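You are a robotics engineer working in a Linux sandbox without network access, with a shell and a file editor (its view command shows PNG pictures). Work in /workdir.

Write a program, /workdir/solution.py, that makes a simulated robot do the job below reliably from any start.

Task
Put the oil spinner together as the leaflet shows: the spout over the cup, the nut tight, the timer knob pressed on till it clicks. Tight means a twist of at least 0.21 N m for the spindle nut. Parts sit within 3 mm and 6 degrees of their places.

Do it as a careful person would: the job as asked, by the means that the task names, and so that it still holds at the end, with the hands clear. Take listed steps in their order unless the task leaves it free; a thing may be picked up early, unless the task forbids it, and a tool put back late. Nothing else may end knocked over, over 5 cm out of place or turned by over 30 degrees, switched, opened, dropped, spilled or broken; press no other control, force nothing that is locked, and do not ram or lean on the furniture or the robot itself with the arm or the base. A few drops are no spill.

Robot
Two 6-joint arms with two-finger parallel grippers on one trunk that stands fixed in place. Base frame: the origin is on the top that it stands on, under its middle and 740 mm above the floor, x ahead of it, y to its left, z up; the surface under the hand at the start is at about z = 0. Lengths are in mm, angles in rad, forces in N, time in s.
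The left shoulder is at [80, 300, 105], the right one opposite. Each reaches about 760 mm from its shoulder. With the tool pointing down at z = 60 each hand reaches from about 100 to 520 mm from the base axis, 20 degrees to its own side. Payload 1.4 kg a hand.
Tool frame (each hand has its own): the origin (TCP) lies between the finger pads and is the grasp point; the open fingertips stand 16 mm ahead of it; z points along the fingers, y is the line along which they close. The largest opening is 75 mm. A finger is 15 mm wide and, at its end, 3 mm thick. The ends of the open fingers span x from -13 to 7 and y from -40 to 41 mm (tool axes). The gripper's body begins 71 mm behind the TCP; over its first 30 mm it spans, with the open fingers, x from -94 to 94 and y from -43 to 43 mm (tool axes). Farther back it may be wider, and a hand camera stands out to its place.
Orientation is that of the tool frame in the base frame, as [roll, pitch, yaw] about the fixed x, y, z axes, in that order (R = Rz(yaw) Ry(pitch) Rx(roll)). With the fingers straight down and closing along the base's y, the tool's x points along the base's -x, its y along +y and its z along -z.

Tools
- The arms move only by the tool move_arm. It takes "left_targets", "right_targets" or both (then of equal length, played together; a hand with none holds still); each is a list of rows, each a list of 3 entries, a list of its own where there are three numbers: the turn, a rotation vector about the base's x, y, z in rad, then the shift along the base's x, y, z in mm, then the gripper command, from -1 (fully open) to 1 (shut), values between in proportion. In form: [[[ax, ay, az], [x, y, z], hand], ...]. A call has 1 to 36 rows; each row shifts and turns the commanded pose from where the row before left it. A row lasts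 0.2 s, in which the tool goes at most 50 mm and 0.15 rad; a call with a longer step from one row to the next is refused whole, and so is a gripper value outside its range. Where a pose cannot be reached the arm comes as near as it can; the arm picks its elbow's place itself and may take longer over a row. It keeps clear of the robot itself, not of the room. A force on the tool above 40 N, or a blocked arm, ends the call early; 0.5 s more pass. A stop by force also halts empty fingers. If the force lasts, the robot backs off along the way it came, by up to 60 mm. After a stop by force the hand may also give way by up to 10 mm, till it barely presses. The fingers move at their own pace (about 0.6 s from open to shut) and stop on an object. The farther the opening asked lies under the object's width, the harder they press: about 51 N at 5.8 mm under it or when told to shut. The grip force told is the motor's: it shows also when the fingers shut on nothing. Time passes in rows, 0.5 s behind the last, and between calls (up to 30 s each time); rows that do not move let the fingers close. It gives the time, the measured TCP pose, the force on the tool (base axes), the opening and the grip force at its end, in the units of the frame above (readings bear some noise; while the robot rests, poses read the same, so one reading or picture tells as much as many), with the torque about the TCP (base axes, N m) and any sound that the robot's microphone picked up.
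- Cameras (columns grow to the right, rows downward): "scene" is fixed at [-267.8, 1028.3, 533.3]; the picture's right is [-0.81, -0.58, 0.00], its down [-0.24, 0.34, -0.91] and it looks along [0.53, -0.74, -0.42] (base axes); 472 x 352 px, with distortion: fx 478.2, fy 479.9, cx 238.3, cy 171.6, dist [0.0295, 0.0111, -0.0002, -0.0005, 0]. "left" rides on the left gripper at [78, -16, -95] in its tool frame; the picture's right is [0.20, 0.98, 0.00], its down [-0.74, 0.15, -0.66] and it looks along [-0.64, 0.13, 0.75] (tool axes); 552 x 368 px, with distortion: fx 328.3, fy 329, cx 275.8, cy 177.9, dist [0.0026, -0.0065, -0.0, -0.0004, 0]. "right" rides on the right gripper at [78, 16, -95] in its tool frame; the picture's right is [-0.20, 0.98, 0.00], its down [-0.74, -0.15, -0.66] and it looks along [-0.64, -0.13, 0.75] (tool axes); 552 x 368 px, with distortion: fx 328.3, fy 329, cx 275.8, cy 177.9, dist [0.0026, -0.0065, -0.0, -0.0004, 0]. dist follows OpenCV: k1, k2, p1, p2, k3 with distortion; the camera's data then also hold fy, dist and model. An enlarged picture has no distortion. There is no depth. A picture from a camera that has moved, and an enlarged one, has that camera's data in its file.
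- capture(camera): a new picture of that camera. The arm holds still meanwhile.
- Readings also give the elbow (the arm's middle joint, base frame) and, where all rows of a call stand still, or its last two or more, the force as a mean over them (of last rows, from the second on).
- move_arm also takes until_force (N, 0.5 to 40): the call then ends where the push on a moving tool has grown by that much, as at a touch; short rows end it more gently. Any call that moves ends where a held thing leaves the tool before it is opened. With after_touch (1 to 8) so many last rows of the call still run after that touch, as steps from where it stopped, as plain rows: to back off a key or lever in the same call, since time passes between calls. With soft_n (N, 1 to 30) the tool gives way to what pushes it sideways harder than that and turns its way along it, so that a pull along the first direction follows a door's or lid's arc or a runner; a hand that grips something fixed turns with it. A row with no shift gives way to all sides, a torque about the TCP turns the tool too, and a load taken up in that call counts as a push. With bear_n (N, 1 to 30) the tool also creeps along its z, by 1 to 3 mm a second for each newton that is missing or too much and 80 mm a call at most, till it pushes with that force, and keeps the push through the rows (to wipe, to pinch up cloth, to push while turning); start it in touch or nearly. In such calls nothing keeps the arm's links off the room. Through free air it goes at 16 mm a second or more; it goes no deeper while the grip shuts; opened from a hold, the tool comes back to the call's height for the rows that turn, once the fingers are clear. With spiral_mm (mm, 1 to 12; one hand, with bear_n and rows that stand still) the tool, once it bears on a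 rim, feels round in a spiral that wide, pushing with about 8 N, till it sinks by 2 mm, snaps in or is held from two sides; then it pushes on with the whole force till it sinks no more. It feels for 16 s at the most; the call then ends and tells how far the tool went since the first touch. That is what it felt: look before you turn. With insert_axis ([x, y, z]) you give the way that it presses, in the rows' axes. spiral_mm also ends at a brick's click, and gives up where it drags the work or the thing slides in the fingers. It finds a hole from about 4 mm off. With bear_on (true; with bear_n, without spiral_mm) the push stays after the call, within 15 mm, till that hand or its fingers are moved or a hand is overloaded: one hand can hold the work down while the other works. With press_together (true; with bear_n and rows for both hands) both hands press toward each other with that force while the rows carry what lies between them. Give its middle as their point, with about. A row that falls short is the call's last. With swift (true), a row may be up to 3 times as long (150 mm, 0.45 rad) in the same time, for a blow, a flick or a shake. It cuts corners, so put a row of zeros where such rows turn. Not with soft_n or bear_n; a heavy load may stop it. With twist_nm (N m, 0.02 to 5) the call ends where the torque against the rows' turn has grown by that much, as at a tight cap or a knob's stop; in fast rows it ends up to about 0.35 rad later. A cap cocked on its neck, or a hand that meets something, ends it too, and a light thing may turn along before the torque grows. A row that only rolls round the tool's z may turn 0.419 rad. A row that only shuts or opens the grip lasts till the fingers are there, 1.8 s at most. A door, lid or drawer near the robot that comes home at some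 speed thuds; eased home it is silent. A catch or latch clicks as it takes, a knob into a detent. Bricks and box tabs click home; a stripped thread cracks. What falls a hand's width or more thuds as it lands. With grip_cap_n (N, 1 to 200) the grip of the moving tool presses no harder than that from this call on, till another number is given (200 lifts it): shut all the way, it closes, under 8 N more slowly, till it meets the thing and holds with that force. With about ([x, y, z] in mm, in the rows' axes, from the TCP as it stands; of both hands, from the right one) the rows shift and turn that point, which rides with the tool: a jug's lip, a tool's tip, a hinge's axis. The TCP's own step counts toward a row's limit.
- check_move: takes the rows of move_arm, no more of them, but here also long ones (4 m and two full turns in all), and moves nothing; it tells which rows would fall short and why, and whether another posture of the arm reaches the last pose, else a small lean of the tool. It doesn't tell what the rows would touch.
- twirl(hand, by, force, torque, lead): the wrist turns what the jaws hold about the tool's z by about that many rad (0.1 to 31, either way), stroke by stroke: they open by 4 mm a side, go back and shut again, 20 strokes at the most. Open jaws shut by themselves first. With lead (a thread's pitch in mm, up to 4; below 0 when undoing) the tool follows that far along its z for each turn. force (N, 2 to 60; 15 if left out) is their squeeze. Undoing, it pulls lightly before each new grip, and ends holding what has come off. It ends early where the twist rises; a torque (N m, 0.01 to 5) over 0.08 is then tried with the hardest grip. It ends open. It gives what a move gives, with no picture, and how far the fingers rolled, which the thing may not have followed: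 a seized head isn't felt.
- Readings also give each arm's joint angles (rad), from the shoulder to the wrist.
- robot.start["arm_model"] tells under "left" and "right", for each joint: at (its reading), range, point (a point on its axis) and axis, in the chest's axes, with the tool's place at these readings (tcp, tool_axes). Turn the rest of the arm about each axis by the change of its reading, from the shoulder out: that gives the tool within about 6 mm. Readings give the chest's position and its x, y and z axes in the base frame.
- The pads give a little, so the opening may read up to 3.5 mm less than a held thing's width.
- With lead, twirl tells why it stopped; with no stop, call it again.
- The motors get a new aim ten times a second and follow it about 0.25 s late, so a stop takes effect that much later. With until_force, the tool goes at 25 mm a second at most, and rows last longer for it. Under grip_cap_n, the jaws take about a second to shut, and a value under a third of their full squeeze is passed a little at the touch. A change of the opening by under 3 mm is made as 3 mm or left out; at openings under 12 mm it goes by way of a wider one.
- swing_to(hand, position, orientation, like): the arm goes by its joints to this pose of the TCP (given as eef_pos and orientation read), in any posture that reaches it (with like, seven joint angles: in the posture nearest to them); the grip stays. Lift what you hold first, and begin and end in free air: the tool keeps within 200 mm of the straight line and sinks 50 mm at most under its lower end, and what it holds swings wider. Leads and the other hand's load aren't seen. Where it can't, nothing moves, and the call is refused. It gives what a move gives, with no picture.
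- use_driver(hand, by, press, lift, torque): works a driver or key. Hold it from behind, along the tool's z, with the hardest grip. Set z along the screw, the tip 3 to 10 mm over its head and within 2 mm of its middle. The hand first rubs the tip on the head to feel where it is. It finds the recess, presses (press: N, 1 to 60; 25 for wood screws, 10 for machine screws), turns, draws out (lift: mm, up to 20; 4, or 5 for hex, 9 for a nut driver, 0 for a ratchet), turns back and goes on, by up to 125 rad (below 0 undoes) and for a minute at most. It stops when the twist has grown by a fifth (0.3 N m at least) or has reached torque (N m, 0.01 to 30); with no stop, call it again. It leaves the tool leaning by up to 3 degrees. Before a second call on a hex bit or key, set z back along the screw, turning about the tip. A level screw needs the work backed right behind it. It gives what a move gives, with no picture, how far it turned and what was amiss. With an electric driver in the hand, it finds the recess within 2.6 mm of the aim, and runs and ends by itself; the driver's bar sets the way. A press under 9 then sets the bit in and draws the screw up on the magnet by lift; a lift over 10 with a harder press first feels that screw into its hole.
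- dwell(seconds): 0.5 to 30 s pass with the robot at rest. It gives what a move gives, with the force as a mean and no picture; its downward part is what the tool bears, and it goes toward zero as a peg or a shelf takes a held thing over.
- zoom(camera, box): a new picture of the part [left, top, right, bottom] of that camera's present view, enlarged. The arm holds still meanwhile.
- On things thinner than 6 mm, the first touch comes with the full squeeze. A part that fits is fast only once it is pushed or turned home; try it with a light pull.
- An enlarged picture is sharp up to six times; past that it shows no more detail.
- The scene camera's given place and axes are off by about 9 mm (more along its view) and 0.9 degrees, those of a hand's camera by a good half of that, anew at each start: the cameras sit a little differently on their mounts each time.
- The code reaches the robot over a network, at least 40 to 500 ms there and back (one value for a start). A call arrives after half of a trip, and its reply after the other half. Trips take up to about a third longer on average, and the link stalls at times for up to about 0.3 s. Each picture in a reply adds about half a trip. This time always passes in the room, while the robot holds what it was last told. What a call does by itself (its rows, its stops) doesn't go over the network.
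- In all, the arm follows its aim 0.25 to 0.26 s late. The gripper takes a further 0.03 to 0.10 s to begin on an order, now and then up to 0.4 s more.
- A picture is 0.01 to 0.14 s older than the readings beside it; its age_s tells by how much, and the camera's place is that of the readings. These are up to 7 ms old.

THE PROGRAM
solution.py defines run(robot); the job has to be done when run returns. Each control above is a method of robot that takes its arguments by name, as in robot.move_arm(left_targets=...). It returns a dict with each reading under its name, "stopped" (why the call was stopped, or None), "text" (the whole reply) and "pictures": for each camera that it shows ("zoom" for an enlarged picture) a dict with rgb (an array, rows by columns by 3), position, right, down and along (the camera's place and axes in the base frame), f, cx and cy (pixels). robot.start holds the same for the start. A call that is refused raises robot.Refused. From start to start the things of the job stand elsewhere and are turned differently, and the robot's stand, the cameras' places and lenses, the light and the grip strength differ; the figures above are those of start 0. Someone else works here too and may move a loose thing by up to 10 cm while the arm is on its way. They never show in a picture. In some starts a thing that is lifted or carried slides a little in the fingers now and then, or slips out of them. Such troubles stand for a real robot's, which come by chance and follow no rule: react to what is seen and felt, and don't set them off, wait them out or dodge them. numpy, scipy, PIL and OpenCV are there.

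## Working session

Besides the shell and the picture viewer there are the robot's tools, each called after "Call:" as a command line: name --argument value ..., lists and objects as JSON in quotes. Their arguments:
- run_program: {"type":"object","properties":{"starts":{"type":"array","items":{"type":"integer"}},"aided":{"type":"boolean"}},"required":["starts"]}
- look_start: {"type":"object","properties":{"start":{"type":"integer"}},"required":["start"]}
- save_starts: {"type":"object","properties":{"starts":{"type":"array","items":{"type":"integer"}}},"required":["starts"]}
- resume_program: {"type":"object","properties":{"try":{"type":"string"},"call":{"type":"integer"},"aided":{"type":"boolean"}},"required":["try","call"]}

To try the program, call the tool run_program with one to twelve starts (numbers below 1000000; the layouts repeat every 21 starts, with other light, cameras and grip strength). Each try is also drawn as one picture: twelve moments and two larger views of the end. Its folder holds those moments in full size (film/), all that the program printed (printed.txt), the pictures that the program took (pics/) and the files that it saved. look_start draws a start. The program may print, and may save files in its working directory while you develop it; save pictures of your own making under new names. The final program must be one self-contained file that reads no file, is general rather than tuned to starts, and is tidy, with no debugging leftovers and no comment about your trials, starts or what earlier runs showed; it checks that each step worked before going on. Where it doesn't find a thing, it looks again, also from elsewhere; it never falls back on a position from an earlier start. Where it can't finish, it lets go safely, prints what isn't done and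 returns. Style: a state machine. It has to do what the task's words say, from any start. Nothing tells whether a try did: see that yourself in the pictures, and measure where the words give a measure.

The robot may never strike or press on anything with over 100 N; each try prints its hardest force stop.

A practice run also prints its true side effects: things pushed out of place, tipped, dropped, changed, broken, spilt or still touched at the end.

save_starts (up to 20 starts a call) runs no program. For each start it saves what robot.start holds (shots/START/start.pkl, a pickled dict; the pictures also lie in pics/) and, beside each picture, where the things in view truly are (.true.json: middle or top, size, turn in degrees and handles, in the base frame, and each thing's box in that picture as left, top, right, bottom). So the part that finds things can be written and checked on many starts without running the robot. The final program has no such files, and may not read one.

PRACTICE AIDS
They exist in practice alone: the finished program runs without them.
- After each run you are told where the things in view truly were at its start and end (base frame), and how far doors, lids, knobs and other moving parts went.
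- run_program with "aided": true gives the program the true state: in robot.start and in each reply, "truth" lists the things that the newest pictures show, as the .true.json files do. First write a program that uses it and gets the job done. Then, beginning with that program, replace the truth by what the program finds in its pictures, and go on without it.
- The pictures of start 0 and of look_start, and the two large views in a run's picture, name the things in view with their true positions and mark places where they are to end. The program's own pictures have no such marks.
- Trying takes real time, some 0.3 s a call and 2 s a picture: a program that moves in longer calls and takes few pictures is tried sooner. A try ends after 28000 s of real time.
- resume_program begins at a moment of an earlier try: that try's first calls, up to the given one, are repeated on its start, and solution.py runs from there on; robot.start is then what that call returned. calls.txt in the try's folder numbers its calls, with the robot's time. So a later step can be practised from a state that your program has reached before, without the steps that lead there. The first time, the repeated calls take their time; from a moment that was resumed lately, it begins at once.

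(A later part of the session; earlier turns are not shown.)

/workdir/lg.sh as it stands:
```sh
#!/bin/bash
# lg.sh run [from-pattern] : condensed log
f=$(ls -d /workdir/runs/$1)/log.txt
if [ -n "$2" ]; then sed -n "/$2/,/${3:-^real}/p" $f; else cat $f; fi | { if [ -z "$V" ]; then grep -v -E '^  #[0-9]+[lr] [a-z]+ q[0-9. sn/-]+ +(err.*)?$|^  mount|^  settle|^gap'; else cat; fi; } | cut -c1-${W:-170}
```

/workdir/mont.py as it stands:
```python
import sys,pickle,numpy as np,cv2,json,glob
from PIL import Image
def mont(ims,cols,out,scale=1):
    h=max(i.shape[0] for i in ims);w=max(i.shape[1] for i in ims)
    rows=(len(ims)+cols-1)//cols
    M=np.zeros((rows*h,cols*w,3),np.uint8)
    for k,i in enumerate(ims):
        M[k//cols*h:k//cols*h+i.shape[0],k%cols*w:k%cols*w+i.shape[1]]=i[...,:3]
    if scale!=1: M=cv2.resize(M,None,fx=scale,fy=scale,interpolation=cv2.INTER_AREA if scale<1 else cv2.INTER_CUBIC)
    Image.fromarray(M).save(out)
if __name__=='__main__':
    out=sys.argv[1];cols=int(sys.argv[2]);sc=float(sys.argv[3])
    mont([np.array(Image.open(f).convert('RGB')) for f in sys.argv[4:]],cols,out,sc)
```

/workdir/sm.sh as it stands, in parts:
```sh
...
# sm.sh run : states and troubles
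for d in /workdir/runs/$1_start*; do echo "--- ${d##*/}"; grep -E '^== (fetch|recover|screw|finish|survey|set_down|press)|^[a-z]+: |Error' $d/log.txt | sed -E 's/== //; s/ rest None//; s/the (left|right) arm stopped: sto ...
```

```bash
cd /workdir; for s in 17 13 15 2 3 5 6 7 8 14 18 19; do echo "--- $s: $(grep -E '^  #[0-9]+[lr] spout|^== (fetch drum|fetch seal|check drum|enter drum)' runs/020_start$s/log.txt | sed -E 's/ err.*yaw / y/; s/  #//; s/ spout//; s/ t[0-9]+.*//; s/== //' | head -40 | tr '\n' '|')"; done; cat dev/z_dev.py
```

```text
--- 17: 73r q0.67 s7 n25 7 y-166.5|fetch drum #137|fetch drum #169|enter drum #200|check drum #209|212l q0.58 s5 n25 6 y-164.1|fetch drum #222|enter drum #245|check drum #254|fetch seal #267|
--- 13: 41l q0.64 s1 n17 6 y0.8|118l q0.49 s6 n23 5 y1.3|148l q0.59 s4 n23 6 y1.4|fetch drum #148|174l q0.70 s2 n16 7 y1.5|fetch drum #174|199r q0.65 s1 n14 6 y0.3|enter drum #199|203r q0.63 s0 n18 6 y-0.4|206r q0.70 s1 n18 7 y-0.1|check drum #208|210l q0.76 s1 n27 8 y-1.0|fetch seal #214|
--- 15: 79l q0.83 s1 n25 8 y1.2|82l q0.83 s3 n21 8 y0.8|fetch drum #82|107l q0.54 s0 n19 5 y-0.4|fetch drum #107|125r q0.76 s3 n32 8 y-2.0|128r q0.72 s7 n34 7 y-1.4|132r q0.81 s1 n29 8 y0.2|enter drum #132|137r q0.82 s1 n29 8 y0.5|140r q0.71 s0 n28 7 y0.7|check drum #142|144l q0.67 s0 n27 7 y0.7|fetch seal #149|184l q0.68 s5 n21 7 y1.2|274l q0.54 s0 n24 5 y0.1|318r q0.57 s0 n28 6 y0.5|329r q0.54 s0 n26 5 y0.6|332r q0.49 s0 n26 5 y0.6|342r q0.56 s0 n24 6 y0.6|352r q0.54 s0 n23 5 y0.6|
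--- 2: 28l q0.87 s0 n18 9 y-0.9|78l q0.90 s6 n21 9 y0.3|fetch drum #78|95r q0.67 s1 n18 7 y2.5|98r q0.59 s1 n16 6 y2.9|102r q0.83 s2 n28 8 y1.1|enter drum #102|105r q0.71 s2 n29 7 y0.9|108r q0.82 s1 n28 8 y0.8|check drum #110|112l q0.75 s1 n18 7 y0.9|fetch seal #116|200r q0.68 s2 n12 7 y0.7|203r q0.84 s4 n11 8 y0.8|
--- 3: 37l q0.75 s0 n17 7 y0.5|39l q0.74 s6 n20 7 y-0.1|41l q0.77 s3 n21 8 y-0.4|87l q0.85 s1 n14 9 y-0.3|134l q0.78 s1 n20 8 y-0.1|fetch drum #134|153r q0.65 s0 n20 6 y-6.2|156r q0.61 s1 n20 6 y-5.9|161r q0.90 s9 n27 9 y-0.4|enter drum #161|167r q0.87 s1 n31 9 y0.2|170r q0.82 s0 n31 8 y0.1|check drum #172|174l q0.57 s1 n21 6 y0.9|fetch seal #178|fetch seal #201|306l q0.53 s9 n15 5 y0.5|332r q0.73 s1 n14 7 y0.4|
--- 5: 49l q0.75 s3 n28 7 y-0.6|92l q0.57 s9 n23 6 y-1.0|94l q0.60 s3 n26 6 y-1.0|96l q0.63 s2 n27 6 y-0.9|99l q0.63 s1 n24 6 y-0.9|124l q0.93 s0 n27 9 y-0.9|fetch drum #124|151l q0.75 s1 n20 7 y0.7|fetch drum #151|171r q0.72 s7 n31 7 y-3.6|174r q0.67 s7 n33 7 y-2.9|177r q0.81 s1 n34 8 y-0.6|enter drum #177|182r q0.71 s0 n34 7 y-0.1|185r q0.71 s1 n34 7 y-0.1|check drum #188|191l q0.79 s0 n31 8 y0.2|fetch seal #195|220r q0.81 s0 n10 8 y-0.1|228l q0.73 s1 n15 7 y-0.1|279r q0.72 s6 n19 7 y-0.1|284r q0.68 s3 n22 7 y-0.1|287r q0.69 s0 n15 7 y-0.1|290r q0.69 s1 n16 7 y-0.1|293r q0.68 s1 n15 7 y-0.1|298l q0.76 s2 n34 8 y-0.0|517l q0.74 s1 n30 7 y-0.0|
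--- 6: 105l q0.64 s0 n29 6 y0.2|108l q0.61 s0 n25 6 y0.7|fetch drum #108|136l q0.67 s1 n22 7 y-0.7|fetch drum #136|162r q0.68 s1 n31 7 y-0.3|enter drum #167|check drum #176|178l q0.73 s1 n29 7 y1.8|fetch seal #182|fetch seal #192|fetch seal #218|323l q0.70 s10 n27 7 y0.2|
--- 7: 31l q0.83 s0 n27 8 y-5.1|55r q0.65 s15 n17 6 y-0.3|100l q0.49 s1 n22 5 y-0.0|fetch drum #100|110l q0.70 s1 n13 7 y-0.0|113l q0.67 s1 n12 7 y-0.0|116l q0.79 s0 n13 8 y-0.1|127l q0.77 s2 n24 8 y0.3|fetch drum #127|154r q0.79 s0 n24 8 y0.2|enter drum #154|158r q0.80 s0 n23 8 y0.2|161r q0.81 s0 n24 8 y0.3|check drum #163|165l q0.62 s0 n22 6 y0.6|fetch seal #170|517l q0.63 s4 n18 6 y0.6|
--- 8: 78l q0.65 s7 n25 7 y-2.3|81l q0.68 s6 n17 7 y-1.4|fetch drum #81|109r q0.69 s3 n23 7 y0.0|enter drum #114|check drum #122|124l q0.67 s2 n30 7 y0.2|fetch seal #134|305l q0.72 s3 n14 7 y1.5|
--- 14: 38l q0.69 s0 n14 7 y-0.6|40l q0.66 s0 n16 7 y-0.7|42l q0.78 s1 n20 8 y-0.4|119l q0.79 s3 n30 8 y-0.4|fetch drum #119|146r q0.65 s1 n16 7 y-1.0|fetch drum #146|164l q0.73 s6 n34 7 y0.1|168l q0.72 s1 n33 7 y0.3|171l q0.82 s0 n34 8 y0.3|enter drum #171|174l q0.78 s1 n34 8 y0.5|177l q0.82 s1 n34 8 y0.4|check drum #179|182r q0.66 s3 n20 7 y0.4|fetch seal #187|207l q0.66 s0 n21 7 y0.4|210l q0.62 s1 n19 6 y0.4|213l q0.62 s0 n20 6 y0.4|219r q0.69 s0 n20 7 y0.4|274l q0.71 s1 n27 7 y0.4|277l q0.75 s0 n27 8 y0.4|291r q0.69 s6 n27 7 y0.4|
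--- 18: 101l q0.72 s3 n25 7 y0.7|104l q0.88 s7 n18 9 y-0.3|fetch drum #104|121r q0.88 s5 n21 9 y-0.6|127r q0.89 s2 n23 9 y0.1|130r q0.79 s0 n22 8 y-0.7|enter drum #130|135r q0.85 s0 n21 9 y-0.6|138r q0.81 s1 n20 8 y-0.6|check drum #140|143l q0.72 s3 n16 7 y-1.6|fetch seal #147|
--- 19: 23l q0.84 s0 n17 8 y-0.3|85l q0.71 s8 n17 7 y-0.5|fetch drum #85|110r q0.72 s1 n17 7 y-0.0|enter drum #115|check drum #123|126l q0.72 s0 n29 7 y0.0|fetch seal #130|242l q0.78 s6 n27 8 y-0.2|442l q0.75 s1 n12 7 y-0.0|444l q0.77 s2 n24 8 y0.0|446l q0.84 s2 n22 8 y0.1|449l q0.89 s2 n9 9 y0.1|457l q0.72 s2 n22 7 y0.1|468l q0.89 s0 n12 9 y0.0|471l q0.89 s0 n12 9 y0.0|474l q0.86 s0 n13 9 y-0.0|


# ======== dev wrapper
import pickle,signal,time,sys,traceback,os
np.set_printoptions(precision=1,suppress=True,linewidth=190)
class Spy:
    def __init__(s,robot):
        s.r=robot;s.start=robot.start;s.Refused=robot.Refused;s.log=[('start',{},robot.start)];s.n=0;s.truth={};s.t=0;s.real=0;s.note(robot.start)
    def note(s,r):
        s.t=r.get('time',s.t)
        for t in r.get('truth',[]): s.truth[t['name'].split()[-1]]=t
    def __getattr__(s,n):
        def f(**k):
            t=time.time();r=getattr(s.r,n)(**k);s.real+=time.time()-t;s.n+=1;s.note(r);s.log.append((n,k,{a:b for a,b in r.items() if a!='pictures'}))
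            extra=[l for l in r['text'].split('\n')[0:] if not l.startswith(('left_','right_','time','chest','head pan','hardest','stops so far','left joints','right joints','truth')) and n not in('capture','zoom')]
            if r.get('stopped') or extra or k.get('bear_n'): print(f'  #{s.n} {n} STOP',r.get('stopped'),extra)
            return r
        return f
DG=np.array([1,1,1,57.3,57.3,57.3])
def LOG(*a): print(*a)
def FORCE(arm): return f"F{np.array(arm.reply[arm.hand+'_contact_force'])} T{np.array(arm.reply[arm.hand+'_ft_torque'])*100}"
def TRUTH(n):
    t=SPY.truth.get(n);return t and (t['centre'],t['yaw'],t['tilt'])
def save_job(job,state):
    plain=lambda o,skip:{k:v for k,v in vars(o).items() if k not in skip}
    d=dict(n=SPY.n,state=state,start=SPY.start,truth=SPY.truth,world=plain(job.world,()),arms={h:plain(a,('robot','world','rng')) for h,a in job.arms.items()},eyes=plain(job.eyes,('robot','world','arms','rng','blank')),job=plain(job,('robot','rng','world','arms','eyes','planner','plan','onward')),plan=job.plan and vars(job.plan))
    for a in d['arms'].values(): a['reply']={k:v for k,v in a['reply'].items() if k!='pictures'}
    if SPY.n>30 and not vars(job).get('press'): pickle.dump(d,open(f'st{SPY.n:04d}_{state}.pkl','wb'))
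def load_job(robot):
    import glob
    t=robot.start['time'];best=None
    for f in [g for r in RESUME for g in sorted(glob.glob(f'/workdir/runs/{r}.pkl'))]:
        d=pickle.load(open(f,'rb'));a=max(d['arms'].values(),key=lambda a:a['reply']['time'])['reply']
        e=abs(a['time']-t)*.1+sum(abs(np.array(a[h+'_eef_pos'])-robot.start[h+'_eef_pos']).sum() for h in HANDS) if 'left_eef_pos' in robot.start else abs(a['time']-t)
        if best is None or e<best[0]: best=(e,d,f)
    e,d,f=best;print('RESUME',f,e)
    SPY.start=d['start'];SPY.n=d['n'];SPY.truth=d['truth'];SPY.log=[SPY.log[0]]*(d['n']+1);job=Job(SPY)
    vars(job.world).update(d['world']);vars(job.eyes).update(d['eyes']);vars(job).update(d['job']);job.plan=d['plan'] and Plan(**d['plan'])
    for h,a in job.arms.items(): vars(a).update(d['arms'][h])
    job.onward=job.choose;job.prepare=getattr(job,d['state']);return job
RESUME=[];SPY=None;JOB=[None];PICS=[]
def truthpose(t):
    n=t['name'].split()[-1];c=np.array(t['centre'],float);y=t['yaw']*DEG
    if n=='base': return frame([c[0],c[1],0],turn(2,y))@frame([6.5,0,0])
    c[2]-=t['size'][2]/2
    if n=='drum': return frame(c,turn(2,y+PI))@frame([-19,0,0])
    return frame(c)
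def terr(w,name):
    if name not in SPY.truth or name not in w.poses: return ''
    T=truthpose(SPY.truth[name]);P=w.pose(name);e=(P[:3,3]+(P[:3,2]-UP)*SHAPES[name].height/2)-T[:3,3]
    return f'err {e} tilt {tilt_of(P)/DEG:.1f}/{SPY.truth[name]["tilt"]}'+(f' yaw {wrap(yaw_of(P)-yaw_of(T))/DEG:.1f}' if name in('base','drum') else '')
def overlay(pic,fit,col,txt):
    if not hasattr(pic,'im'): pic.im=(pic.rgb**.8*255).astype(np.uint8).copy();pic.k=0;pic.n=SPY.n
    if fit:
        for u,wt in zip(pic.project(apply(fit.pose,fit.lines.points)),fit.weight): cv2.circle(pic.im,tuple(np.int32(u*8)),9,col if wt>.3 else (255,0,0),-1,cv2.LINE_AA,3)
    pic.k+=bool(txt) or pic.k==0;cv2.putText(pic.im,f'#{pic.n}{pic.hand[0]} '+txt,(4,368-16*pic.k+8),0,.5,(255,255,0),1,cv2.LINE_AA)
    cv2.imwrite(f'o{pic.n:03d}{pic.hand[0]}.jpg',pic.im[...,::-1])
_fm=fit_model;LAST=[None]
def fit_model(*a):
    LAST[0]=_fm(*a);return LAST[0]
def _wrap(cls,name,after):
    f=getattr(cls,name)
    def g(self,*a,**k):
        r=f(self,*a,**k);after(self,r,*a,**k);return r
    setattr(cls,name,g)
def fdesc(f): return 'none' if not f else f'q{f.quality:.2f} s{f.surprise:.0f} n{f.lines.count} '+'/'.join(f'{f.share(i)*10:.0f}' if (f.lines.which==i).any() else '-' for i in range(f.lines.which.max()+1))
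def _tr(s,r,pic,name,*a,**k):
    if not LAST[0] or LAST[0].lines.count<16: return overlay(pic,None,0,'')
    if r and s.world.carrier[name] is None and name not in('base',JOB[0].part): return overlay(pic,LAST[0],(255,0,255),'')
    print(f'  #{SPY.n}{pic.hand[0]} {name}',fdesc(LAST[0]),'' if r else 'REJ',terr(s.world,name) if r else '');overlay(pic,LAST[0],(255,0,255) if r else (0,128,255),name+' '+fdesc(LAST[0]))
_wrap(Eyes,'track',_tr)
def _ad(s,r,pic,name,fit): print(f'  #{SPY.n}{pic.hand[0]} NEW {name}',fdesc(fit),s.world.position(name),terr(s.world,name));overlay(pic,fit,(0,255,0),'new '+name+' '+fdesc(fit))
_wrap(Eyes,'adopt',_ad)
_wrap(Eyes,'calibrate_mount',lambda s,r,pic:print('  mount',pic.hand,fdesc(LAST[0]),s.world.state[s.world.slots[pic.hand]][MOUNT]*[1,1,1,57,57,57]) if SPY.n<12 else 0)
def _pic(s,r,*a,**k): PICS.append((SPY.n,r.hand,dict(s.world.joints),dict(s.world.gap)))
_wrap(Eyes,'capture',_pic);_wrap(Eyes,'zoom',_pic)
def _state(name):
    f=getattr(Job,name)
    def g(self):
        p=self.plan;print(f'== {name} {self.part} #{SPY.n} t{SPY.t:.0f}'+(f' {p.hand} lean {np.arctan2(-p.grasp[2,0],-p.grasp[2,2])/DEG:.0f} m{p.margin:.0f} rest {None if p.rest is None else p.rest[:3,3]}' if name=='fetch' else ''));save_job(self,name);return f(self)
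    setattr(Job,name,g)
for _n in 'find_spinner survey choose fetch set_down carry enter lower screw press check recover finish'.split(): _state(_n)
_wrap(World,'update',lambda s,r,h,n,f:UPD.__setitem__(0,f));UPD=[0]
_wrap(Eyes,'track_spout',lambda s,r,pic:r and (print(f'  #{SPY.n}{pic.hand[0]} spout',fdesc(UPD[0]),terr(s.world,'drum')),overlay(pic,UPD[0],(0,255,255),'spout')))
class Watchdog(BaseException): pass
def _alarm(*a): raise Watchdog()
def run(robot):
    global SPY
    signal.signal(signal.SIGALRM,_alarm);signal.alarm(LIMIT);t0=time.time();SPY=Spy(robot);job=None
    so=sys.stdout;sys.stdout=open('log.txt','w',buffering=1)
    try:
        job=JOB[0]=load_job(robot) if RESUME else Job(SPY);MAIN(job)
    except BaseException: traceback.print_exc(file=sys.stdout);so.write(traceback.format_exc()[-400:])
    signal.alarm(0)
    msg=f'real {time.time()-t0:.0f}s (robot {SPY.real:.0f}) cpu {time.process_time():.0f} calls {SPY.n} pics {len(PICS)} rss {__import__("resource").getrusage(0).ru_maxrss//1024}';print(msg);so.write(msg+'\n')
    for h in HANDS: print(h,'arm',job.world.state[job.world.slots[h]][:12]/DEG*10)
    sys.stdout=so;print('left to do',job.to_do,{k:v for k,v in job.troubles.items() if v})
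    pickle.dump(dict(log=SPY.log,pics=PICS,mounts=job.world.mounts),open('log.pkl','wb'))

def MAIN(job): job.run()
```

```bash
cd /workdir; ls runs/020_start17 | grep -E "^o(07|21|19|13)" | tr '\n' ' '; python3 mont.py /tmp/m.png 2 1 runs/020_start17/o073r.jpg runs/020_start17/o212l.jpg runs/020_start17/o193r.jpg runs/020_start17/o196r.jpg; grep -n "SPOUT" dev/b_shapes.py dev/c_world.py dev/e_plan.py | head
```

```text
o070l.jpg o072l.jpg o073r.jpg o076l.jpg o077r.jpg o079l.jpg o137l.jpg o193r.jpg o196r.jpg o199l.jpg o212l.jpg o215r.jpg o218l.jpg dev/b_shapes.py:76:SPOUT = Piece(np.vstack([lathe((5.8, 0), steps=20)[:, ::-1] + end for end in ([88.7, 0, 9.6], [128.3, 0, 8.6])]),
```

View /tmp/m.png

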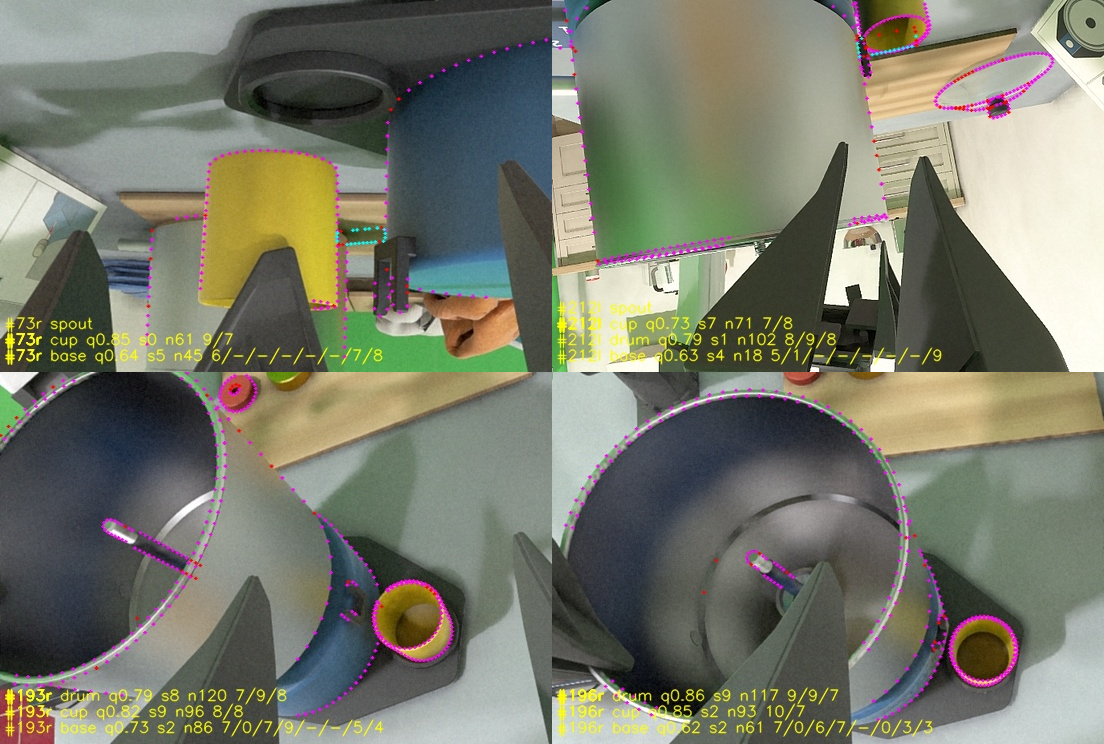

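```bash
cd /workdir; V=1 W=150 ./lg.sh 020_start15 "== fetch basket #232" "== set_down basket #557" | grep -v -E "^  settle|^gap|^  mount" | grep -v -E "^  #[0-9]+[lr] (cup|seal|nut|lid|knob|spout) " | head -130
```

```text
== fetch basket #232 t399 left lean 35 m9 rest None
  #235l basket q0.73 s3 n190 7/8/6/6/7  err [-3.6  3.3 -1.6] tilt 0.2/0
  #237l basket q0.67 s3 n179 7/8/4/5/7  err [-3.6  3.3 -1.6] tilt 0.3/0
  #239l basket q0.66 s1 n174 7/8/5/4/8  err [-3.6  3.3 -1.6] tilt 0.3/0
  #242l basket q0.72 s0 n164 7/7/5/6/7  err [-3.   3.4 -0.8] tilt 0.3/0
== carry basket #242 t413
  #244l basket q0.53 s3 n168 6/5/5/3/8 REJ 
  #246l basket q0.75 s5 n150 8/8/4/7/6  err [-1.9  5.2 -2.4] tilt 27.2/28
  #247r base q0.65 s1 n70 5/7/6/6/-/4  err [-4.4  3.5  0. ] tilt 0.0/0 yaw 0.5
  #247r drum q0.85 s4 n141 8/9/8  err [-5.3  2.9 -2. ] tilt 0.3/0 yaw -0.8
  #247r basket q0.82 s3 n35 8/3/-/-/8  err [-3.5  4.5 -2.7] tilt 27.1/28
== enter basket #247 t422
basket: the left arm cannot reach there
== recover basket #247 t422
== carry basket #247 t422
basket: it cannot be seated as it is held
== recover basket #247 t422
== set_down basket #247 t422
  #250l basket q0.33 s1 n151 4/4/2/1/3 REJ 
touch 6 lag 6.0 [ 0.1  1.4 23.4 -2.  -0.8  0.3] F[-1.3  4.  22.9] T[ 16. -13.   3.]
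== choose basket #263 t447
  #266l base q0.74 s0 n33 7/1  err [-4.4  3.5  0. ] tilt 0.0/0 yaw 0.5
  #266l basket q0.18 s1 n167 1/2/2/0 REJ 
basket: it is no longer where it lay
== recover basket #266 t453
== choose basket #266 t453
  #269r basket q0.23 s1 n171 3/2/3/1 REJ 
  #269r NEW basket q0.75 s3 n130 7/8/7/8/3 [156.   -9.5  -5.1] err [-5.   8.4 -5.1] tilt 2.4/0
  #271r base q0.91 s0 n26 9  err [-4.2  3.3  0. ] tilt 0.0/0 yaw 0.5
  #271r basket q0.78 s1 n168 8/7/8/7/2  err [-4.4  5.9 -7. ] tilt 1.7/0
  #274l base q0.63 s2 n55 7/-/5/-/-/-/8/4  err [-4.4  3.2  0. ] tilt 0.0/0 yaw 0.5
  #274l drum q0.71 s6 n30 9/7/7  err [-5.2  3.  -2. ] tilt 0.3/0 yaw 0.2
  #274l basket q0.69 s16 n163 8/7/4/7  err [-4.3  4.2 -4.8] tilt 0.9/0
== fetch basket #274 t476 left lean 35 m9 rest None
  #278l basket q0.73 s2 n190 7/9/6/6/7  err [-4.1  4.1 -4.6] tilt 0.6/0
  #280l basket q0.67 s2 n178 6/8/5/4/7  err [-3.8  3.8 -3.8] tilt 0.4/0
  #283l basket q0.71 s2 n171 7/8/6/5/7  err [-3.8  3.8 -3.8] tilt 0.4/0
  #286l basket q0.76 s0 n160 8/8/3/7/8  err [-4.   4.1 -3. ] tilt 1.0/0
== carry basket #286 t492
  #288l basket q0.32 s4 n146 2/3/4/-/8 REJ 
  #290l basket q0.45 s4 n160 4/4/4/6/9 REJ 
  #291r base q0.39 s0 n23 -/-/1/6 REJ 
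  #291r drum q0.36 s3 n169 3/4/0 REJ 
  #291r basket q0.29 s2 n54 3/3/-/-/4 REJ 
  #293r base q0.60 s2 n82 6/6/-/-/-/3/0/8  err [-5.6  4.1  0. ] tilt 0.0/0 yaw -0.6
  #293r drum q0.36 s2 n66 2/3/5 REJ 
== enter basket #293 t506
  #303l basket q0.40 s3 n163 3/4/4/6/9 REJ 
  #304r base q0.60 s1 n97 7/5/0/-/-/4/3/6  err [-5.2  4.3  0. ] tilt 0.0/0 yaw -0.5
  #304r drum q0.33 s0 n73 1/2/5 REJ 
  #304r hub q0.37 s1 n22 3/5 REJ 
doubt [2.1 2.1 1.5 1.5 1.5 4. ]
align [ 11.9 -11.2  11.5  -2.6  -2.9   2.1] 2.5 ['base']
  #306l basket q0.41 s4 n162 3/4/5/6/8 REJ 
  #307r base q0.41 s2 n40 4/-/5/-/-/-/4/2 REJ 
  #307r drum q0.53 s11 n124 4/8/3  err [-8.9  3.5 -9. ] tilt 0.3/4 yaw -4.8
  #307r hub q0.27 s1 n48 3/3 REJ 
  #307r basket q0.23 s3 n113 3/2/2/-/1 REJ 
  #317l basket q0.33 s1 n144 3/3/4/-/8 REJ 
  #318r base q0.16 s1 n41 2/-/1/-/-/-/2/0 REJ 
  #318r drum q0.51 s19 n126 4/8/3  err [-8.8  3.5 -9. ] tilt 0.3/4 yaw -4.8
  #318r hub q0.56 s20 n40 6/1  err [-7.   4.9 -3.4] tilt 1.3/4
  #318r basket q0.34 s2 n124 4/3/7/-/2 REJ 
doubt [2.1 2.1 1.5 1.5 1.5 4. ]
align [ 6.2 -6.2  5.2 -1.1 -2.   1.7] 2.5 ['spout']
  #328l basket q0.36 s1 n158 3/3/4/4/6 REJ 
  #329r base q0.12 s2 n42 1/-/-/-/0/-/1/0 REJ 
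  #329r drum q0.53 s4 n130 4/8/2/1  err [-8.7  3.4 -9. ] tilt 0.3/4 yaw 0.5
  #329r hub q0.49 s1 n39 6/0  err [-7.2  4.9 -3.3] tilt 1.3/4
  #329r basket q0.29 s2 n121 3/2/8/-/2 REJ 
doubt [2.1 2.1 1.5 1.5 1.5 4. ]
align [ 3.7 -3.3  2.2 -0.7 -1.3  3.3] 2.5 ['spout']
  #331l basket q0.40 s4 n158 3/4/6/3/7 REJ 
  #332r base q0.40 s11 n34 4/-/1/-/0/-/3/0 REJ 
  #332r drum q0.53 s8 n132 4/8/3/0  err [-8.7  3.4 -9. ] tilt 0.3/4 yaw 0.6
  #332r hub q0.46 s7 n41 5/2  err [-7.5  5.  -2.8] tilt 1.7/4
  #332r basket q0.33 s9 n107 3/3/3/-/2 REJ 
  #341l basket q0.33 s1 n158 3/3/5/3/6 REJ 
  #342r base q0.12 s1 n48 1/-/-/-/0/-/1/0 REJ 
  #342r drum q0.52 s2 n135 4/8/3/0  err [-8.7  3.4 -9. ] tilt 0.3/4 yaw 0.6
  #342r hub q0.45 s2 n41 5/2 REJ 
  #342r basket q0.37 s7 n107 4/4/4/-/4 REJ 
doubt [2.1 2.1 1.5 1.5 1.5 4. ]
align [ 4.6 -3.6  1.7 -0.3 -1.5  2.9] 2.5 ['spout']
  #351l basket q0.36 s7 n151 4/3/4/2/6 REJ 
  #352r base q0.13 s1 n48 1/-/0/-/0/-/1/0 REJ 
  #352r drum q0.52 s0 n133 4/8/3/0  err [-8.7  3.4 -9. ] tilt 0.3/4 yaw 0.6
  #352r hub q0.44 s6 n43 5/2 REJ 
  #352r basket q0.36 s8 n113 3/4/5/-/2 REJ 
doubt [2.1 2.2 1.5 1.5 1.5 4. ]
align [ 4.5 -3.4  4.1 -0.8 -1.5  5.2] 2.5 ['spout']
  #354l basket q0.42 s4 n159 4/4/5/3/6 REJ 
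  #355r base q0.55 s14 n42 5/0/8/-/-/0/4/2  err [-5.1  4.3  0. ] tilt 0.0/0 yaw -0.5
  #355r drum q0.31 s2 n139 2/3/5 REJ 
  #355r hub q0.32 s6 n42 3/4 REJ 
  #355r basket q0.30 s3 n140 3/3/4/-/3 REJ 
  #364l basket q0.46 s11 n126 4/4/4/-/6 REJ 
  #365r base q0.48 s1 n59 5/2/7/-/-/-/3/3  err [-5.1  4.3  0. ] tilt 0.0/0 yaw -0.5
  #365r drum q0.28 s2 n138 2/3/4 REJ 
  #365r hub q0.28 s7 n42 3/3 REJ 
  #365r basket q0.29 s3 n139 3/3/3/-/1 REJ 
doubt [2.1 2.2 1.5 1.5 1.5 4. ]
align [ 5.7 -4.1  2.8 -0.6 -1.5  4.9] 2.5 ['base']
  #374l basket q0.39 s1 n145 4/4/3/-/4 REJ 
  #375r base q0.50 s1 n63 5/2/8/-/-/-/4/3  err [-5.1  4.3  0. ] tilt 0.0/0 yaw -0.5
  #375r drum q0.28 s3 n138 2/3/4 REJ 
  #375r hub q0.28 s6 n41 3/3 REJ 
  #375r basket q0.27 s2 n140 3/3/3/-/1 REJ 
doubt [2.1 2.2 1.5 1.5 1.5 4. ]
align [ 6.4 -4.2  3.6 -0.7 -1.6  6.7] 2.5 ['base']
basket: it does not line up
== recover basket #375 t578
== carry basket #375 t578
  #377l basket q0.39 s3 n159 4/4/6/3/7 REJ 
  #379l basket q0.38 s1 n153 4/4/4/-/5 REJ 
  #380r base q0.60 s6 n40 8/-/5/-/-/-/2/6  err [-5.3  4.2  0. ] tilt 0.0/0 yaw -0.5
  #380r drum q0.23 s1 n105 1/2/6 REJ 
  #380r hub q0.31 s19 n36 4/1 REJ 
  #380r basket q0.30 s2 n136 3/3/1/-/3 REJ 
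== enter basket #380 t586
  #390l basket q0.36 s1 n148 3/4/1/3/7 REJ 
  #391r base q0.51 s0 n42 7/-/4/-/-/-/1/6  err [-5.3  4.2  0. ] tilt 0.0/0 yaw -0.5
  #391r drum q0.24 s1 n102 1/2/6 REJ 
  #391r hub q0.32 s21 n38 4/1 REJ 
  #391r basket q0.29 s1 n133 3/3/0/-/3 REJ 
doubt [2.7 2.7 1.7 2.1 2.1 4.3]
align [ 7.2 -5.2  4.9 -0.9 -1.7  0.7] 3.0 ['base']
  #393l basket q0.36 s1 n159 3/3/2/4/6 REJ 
  #394r base q0.49 s1 n48 8/-/3/-/-/-/3/5  err [-5.3  4.2  0. ] tilt 0.0/0 yaw -0.5
  #394r drum q0.16 s1 n121 1/1/4 REJ 
```

```bash
cd /workdir; python3 mont.py /tmp/m.png 2 1 runs/020_start15/o286l.jpg runs/020_start15/o288l.jpg runs/020_start15/o291r.jpg runs/020_start15/o293r.jpg runs/020_start15/o246l.jpg runs/020_start15/o250l.jpg; cat dev/b_shapes.py
```

```text
# ---------------------------------------------------------------- shapes

HOVER = 8.0


@dataclass
class Piece:
    """A convex piece whose outline, between two heights, shows as an edge."""
    points: np.ndarray
    colour: str = ""
    samples: int = 48
    slack: float = 0.25
    heights: tuple = (-np.inf, np.inf)


@dataclass
class Shape:
    """A part: its edges, its bulk as upright cylinders (x, y, radius, low, high, wall), its grip and its seat.

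    entry is the height at which it meets the spinner, fall how far it may slide down the spindle
    by itself, and play how well it must line up (mm sideways, degrees of tilt, degrees of turn).
    """
    pieces: list
    solids: list
    radius: float
    height: float
    colour: str = ""
    mass: float = 0.02
    grip_height: float = 0.0
    grip_width: float = 0.0
    squeeze: float = 25.0
    lean: float = 25.0
    most_tilt: float = 35.0
    seat: tuple = (0, 0, 0)
    entry: float = 0.0
    fall: float = 0.0
    play: tuple = (1.2, 2.0, 12.0)
    skin: np.ndarray = field(init=False)
    opaque: list = None

    def __post_init__(self):
        self.opaque = self.opaque or self.solids
        self.hover = self.entry - self.seat[2] + HOVER
        self.footprint = max(radius for x, y, radius, *_ in self.solids if x == y == 0)
        self.skin = np.vstack([lathe((radius, low), (radius, (low + high) / 2), (radius, high), at=(x, y),
                                     steps=int(6 + radius / 4)) for x, y, radius, low, high, _ in self.solids])


def lathe(*profile, at=(0, 0), steps=64):
    angles = np.linspace(0, 2 * PI, steps, endpoint=False)
    return np.vstack([np.column_stack([at[0] + r * np.cos(angles), at[1] + r * np.sin(angles), np.full(steps, z)])
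                      for r, z in profile])


def fillet(radius, height, size):
    return [(radius - size + size * np.cos(a), height - size + size * np.sin(a)) for a in np.linspace(0, PI / 2, 5)]


def block(xs, ys, zs):
    return np.array([[x, y, z] for x in xs for y in ys for z in zs], float)


def washer(radius, height, bevel, colour):
    body = lathe((radius - bevel, 0), (radius, bevel), (radius, height - bevel), (radius - bevel, height))
    return [Piece(body, colour, 70), Piece(lathe((6.9, height)), "", 16)]


BOARD = 8.0
SPINDLE_TOP = 222.0
TIMER_X = 116.8
RING_X = -130.0
TIMER_BOX = np.vstack([lathe((3.3, 6), *fillet(3.3, 55.1, 3.3), at=(x, y), steps=16)
                       for x in (73, 142) for y in (-26.8, 26.8)])
SPOUT = Piece(np.vstack([lathe((5.8, 0), steps=20)[:, ::-1] + end for end in ([88.7, 0, 9.6], [128.3, 0, 8.6])]),
              "", 34, 0.3)
PRONG = np.vstack([block((-96.1, -91.4), (7.6, 12.6), (70, 96.9)), block((-96.1, -91.4), (11, 12.6), [102.9])])
LID_KNOB = [(0, 0, 15.6, 46.8, 60, 0), (0, 0, 11.8, 34, 46.8, 0)]
SHAPES = {
    "base": Shape(
        [Piece(lathe((90.2, 8), *fillet(90.2, 84.3, 9)), "blue", 90, 0.4),
         Piece(TIMER_BOX, "blue", 50, 0.4),
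         Piece(lathe((4.7, 109), (4.7, 204), steps=24), "", 50, 0.25, (111, 202)),
         Piece(lathe((3.7, 204), (3.7, 220), (2.7, SPINDLE_TOP), steps=24), "", 24, 0.25, (206, np.inf)),
         Piece(lathe((15.1, 85), (15.1, 104.4), (10.5, 109)), "", 20, 0.4),
         Piece(lathe((3, 55), (3, 67.5), (2, 69), at=(TIMER_X, 0), steps=24), "", 14, 0.25, (56, np.inf))]
        + [Piece(PRONG * [1, side, 1], "black", 14, 0.4, (84, np.inf)) for side in (1, -1)],
        [(0, 0, 90.2, 6, 78, 0), (0, 0, 84, 78, 84.5, 0), (0, 0, 15, 84, 107, 0), (0, 0, 4.5, 107, SPINDLE_TOP, 0),
         (TIMER_X, 0, 3, 55, 69, 0), (RING_X, 0, 32, 0, 15, 3), (-94, -10, 3.2, 70, 103, 0), (-94, 10, 3.2, 70, 103, 0)]
        + [(x, y, 17, 0, 55, 0) for x in (95, 113, 131) for y in (-15, 15)]
        + [(x, 0, radius, 0, 5, 0) for x, radius in ((-120, 58), (0, 105), (105, 55))],
        90.5, 80, "blue"),
    "cup": Shape(
        [Piece(lathe((25.4, 0), (26.4, 1), (28, 56)), "yellow", 70), Piece(lathe((26.4, 56)), "", 40)],
        [(0, 0, 27.2, 0, 56, 2)], 28, 56, "yellow",
        grip_height=42, grip_width=55, squeeze=9, seat=(RING_X, 0, 8), entry=16, play=(1.0, 2.0, 12.0)),
    "drum": Shape(
        [Piece(lathe((90, 126.5), (89, 128)), "", 80, 0.3), Piece(lathe((86, 127)), "", 80, 0.3),
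         Piece(lathe((85.8, 0), (89, 3.2), (89, 120)), "", 70, 0.4, (-1, 118)), Piece(lathe((19.4, 16.8)), "", 16, 0.5)],
        [(0, 0, 89, 0, 128, 3), (0, 0, 87, 0, 2, 0), (0, 0, 19.5, 0, 17, 3)]
        + [(x, 0, 6, 3, 15, 0) for x in (98, 110, 122)],
        88, 128, "steel", mass=0.35, grip_height=108, grip_width=3, squeeze=200, lean=52, most_tilt=14,
        seat=(0, 0, 85), entry=SPINDLE_TOP, play=(1.3, 0.9, 0.6)),
    "seal": Shape(washer(22, 12, 1.5, "red"), [(0, 0, 22, 0, 12, 0)], 21, 12, "red",
                  grip_height=10.5, grip_width=44, squeeze=14, seat=(0, 0, 109), entry=SPINDLE_TOP, fall=55),
    "hub": Shape(washer(27, 16, 0.8, "brass"), [(0, 0, 27, 0, 16, 0)], 26.5, 16, "brass", mass=0.2,
                 grip_height=11.5, grip_width=54, squeeze=30, seat=(0, 0, 121), entry=SPINDLE_TOP, fall=45),
    "basket": Shape(
        [Piece(lathe((75, 68.5), (74, 70)), "", 80, 0.3), Piece(lathe((72.4, 69)), "", 80, 0.3),
         Piece(lathe((10.7, 3), (10.7, 70)), "", 40, 0.3, (10, np.inf)), Piece(lathe((5.6, 69)), "black", 14, 0.4),
         Piece(lathe((74.4, 0), (74.4, 66)), "", 40, 0.8, (4, 64))],
        [(0, 0, 75, 0, 70, 2.5), (0, 0, 73, 0, 2, 0), (0, 0, 10.7, 0, 70, 0)], 73.7, 70, "steel", mass=0.2,
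        grip_height=54, grip_width=21.4, squeeze=35, seat=(0, 0, 137), entry=SPINDLE_TOP, play=(0.9, 1.0, 12.0)),
    "nut": Shape(
        [Piece(lathe((15.2, 9.9), (15.8, 10.5), (15.8, 23.4), (15.2, 24)), "black", 60),
         Piece(lathe((7.8, 0), (7.8, 9.9)), "black", 24), Piece(lathe((4.2, 24)), "", 12)],
        [(0, 0, 16, 10, 24, 0), (0, 0, 7.8, 0, 10, 0)], 15.5, 24, "black",
        grip_height=19, grip_width=32, squeeze=22, lean=32, most_tilt=60,
        seat=(0, 0, 207), entry=SPINDLE_TOP, play=(0.7, 1.5, 12.0)),
    "lid": Shape(
        [Piece(lathe((14.6, 46.8), (15.6, 47.8), *fillet(15.6, 60, 2)), "black", 44),
         Piece(lathe((11.8, 34), (11.8, 46.8)), "black", 16, 0.4), Piece(lathe((92, 7.3), (92, 9.3)), "", 100, 0.4),
         Piece(lathe((86, 10), (45.5, 33.3)), "", 100, 0.4, (14, np.inf))],
        LID_KNOB + [(0, 0, 92, 7, 11, 0), (0, 0, 84.5, 0, 16, 0), (0, 0, 70, 16, 25, 0), (0, 0, 52, 25, 33.5, 0)],
        15, 60, "black", mass=0.12,
        grip_height=55, grip_width=31, squeeze=30, lean=35, seat=(0, 0, 205.5), entry=213,
        play=(0.9, 1.0, 12.0), opaque=LID_KNOB),
    "knob": Shape(
        [Piece(lathe((15, 0), (15, 12), (13.2, 20), (12, 21)), "white", 60),
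         Piece(lathe((12.7, 20.5)), "white", 30, 0.7)], [(0, 0, 15, 0, 21, 0)],
        13.5, 21, "white", grip_height=13, grip_width=30, squeeze=200, lean=0, most_tilt=80,
        seat=(TIMER_X, 0, 60.5), entry=69, play=(0.6, 1.5, 8.0)),
}
ORDER = ("cup", "drum", "seal", "hub", "basket", "nut", "lid", "knob")

# A finger, from its inner face outwards: height along the tool, reach along -x, thickness.
FINGER_LEVELS = [(16, -6, 3.5), (7, -14, 5), (-4, -25, 7.5), (-15, -38, 12), (-27, -54, 17), (-36, -72, 22),
                 (-43, -96, 27), (-57, -96, 28), (-70, -94, 22)]
FINGER = np.vstack([block(np.linspace(6.5, reach, int((6.5 - reach) / 11) + 2), (1, thickness), [z])
                    for z, reach, thickness in FINGER_LEVELS])
FINGER_PLANES = np.unique(ConvexHull(FINGER).equations.round(5), axis=0)
HOUSING = block(np.linspace(-94, 6, 7), np.linspace(-43, 43, 6), (-71, -88))
HOUSING_PLANES = np.unique(ConvexHull(np.vstack([HOUSING, block((-75, -13), (-31, 31), [-200])])).equations.round(5),
                           axis=0)
TIP = np.vstack([block((5.4, -5.3), (1.1, 2.7), [16]), block((6.4, -6.3), (1.1, 3.7), [15]),
                 block((6.5, -23.1), (1.1, 7), [-4])])
FINGERTIPS = [Piece((TIP + [0, FULL_GAP / 2, 0]) * [1, side, 1], "black", 50, 0.2, (-2, np.inf)) for side in (1, -1)]
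PAD = np.array([0.0, 0.0, 10.0])
```

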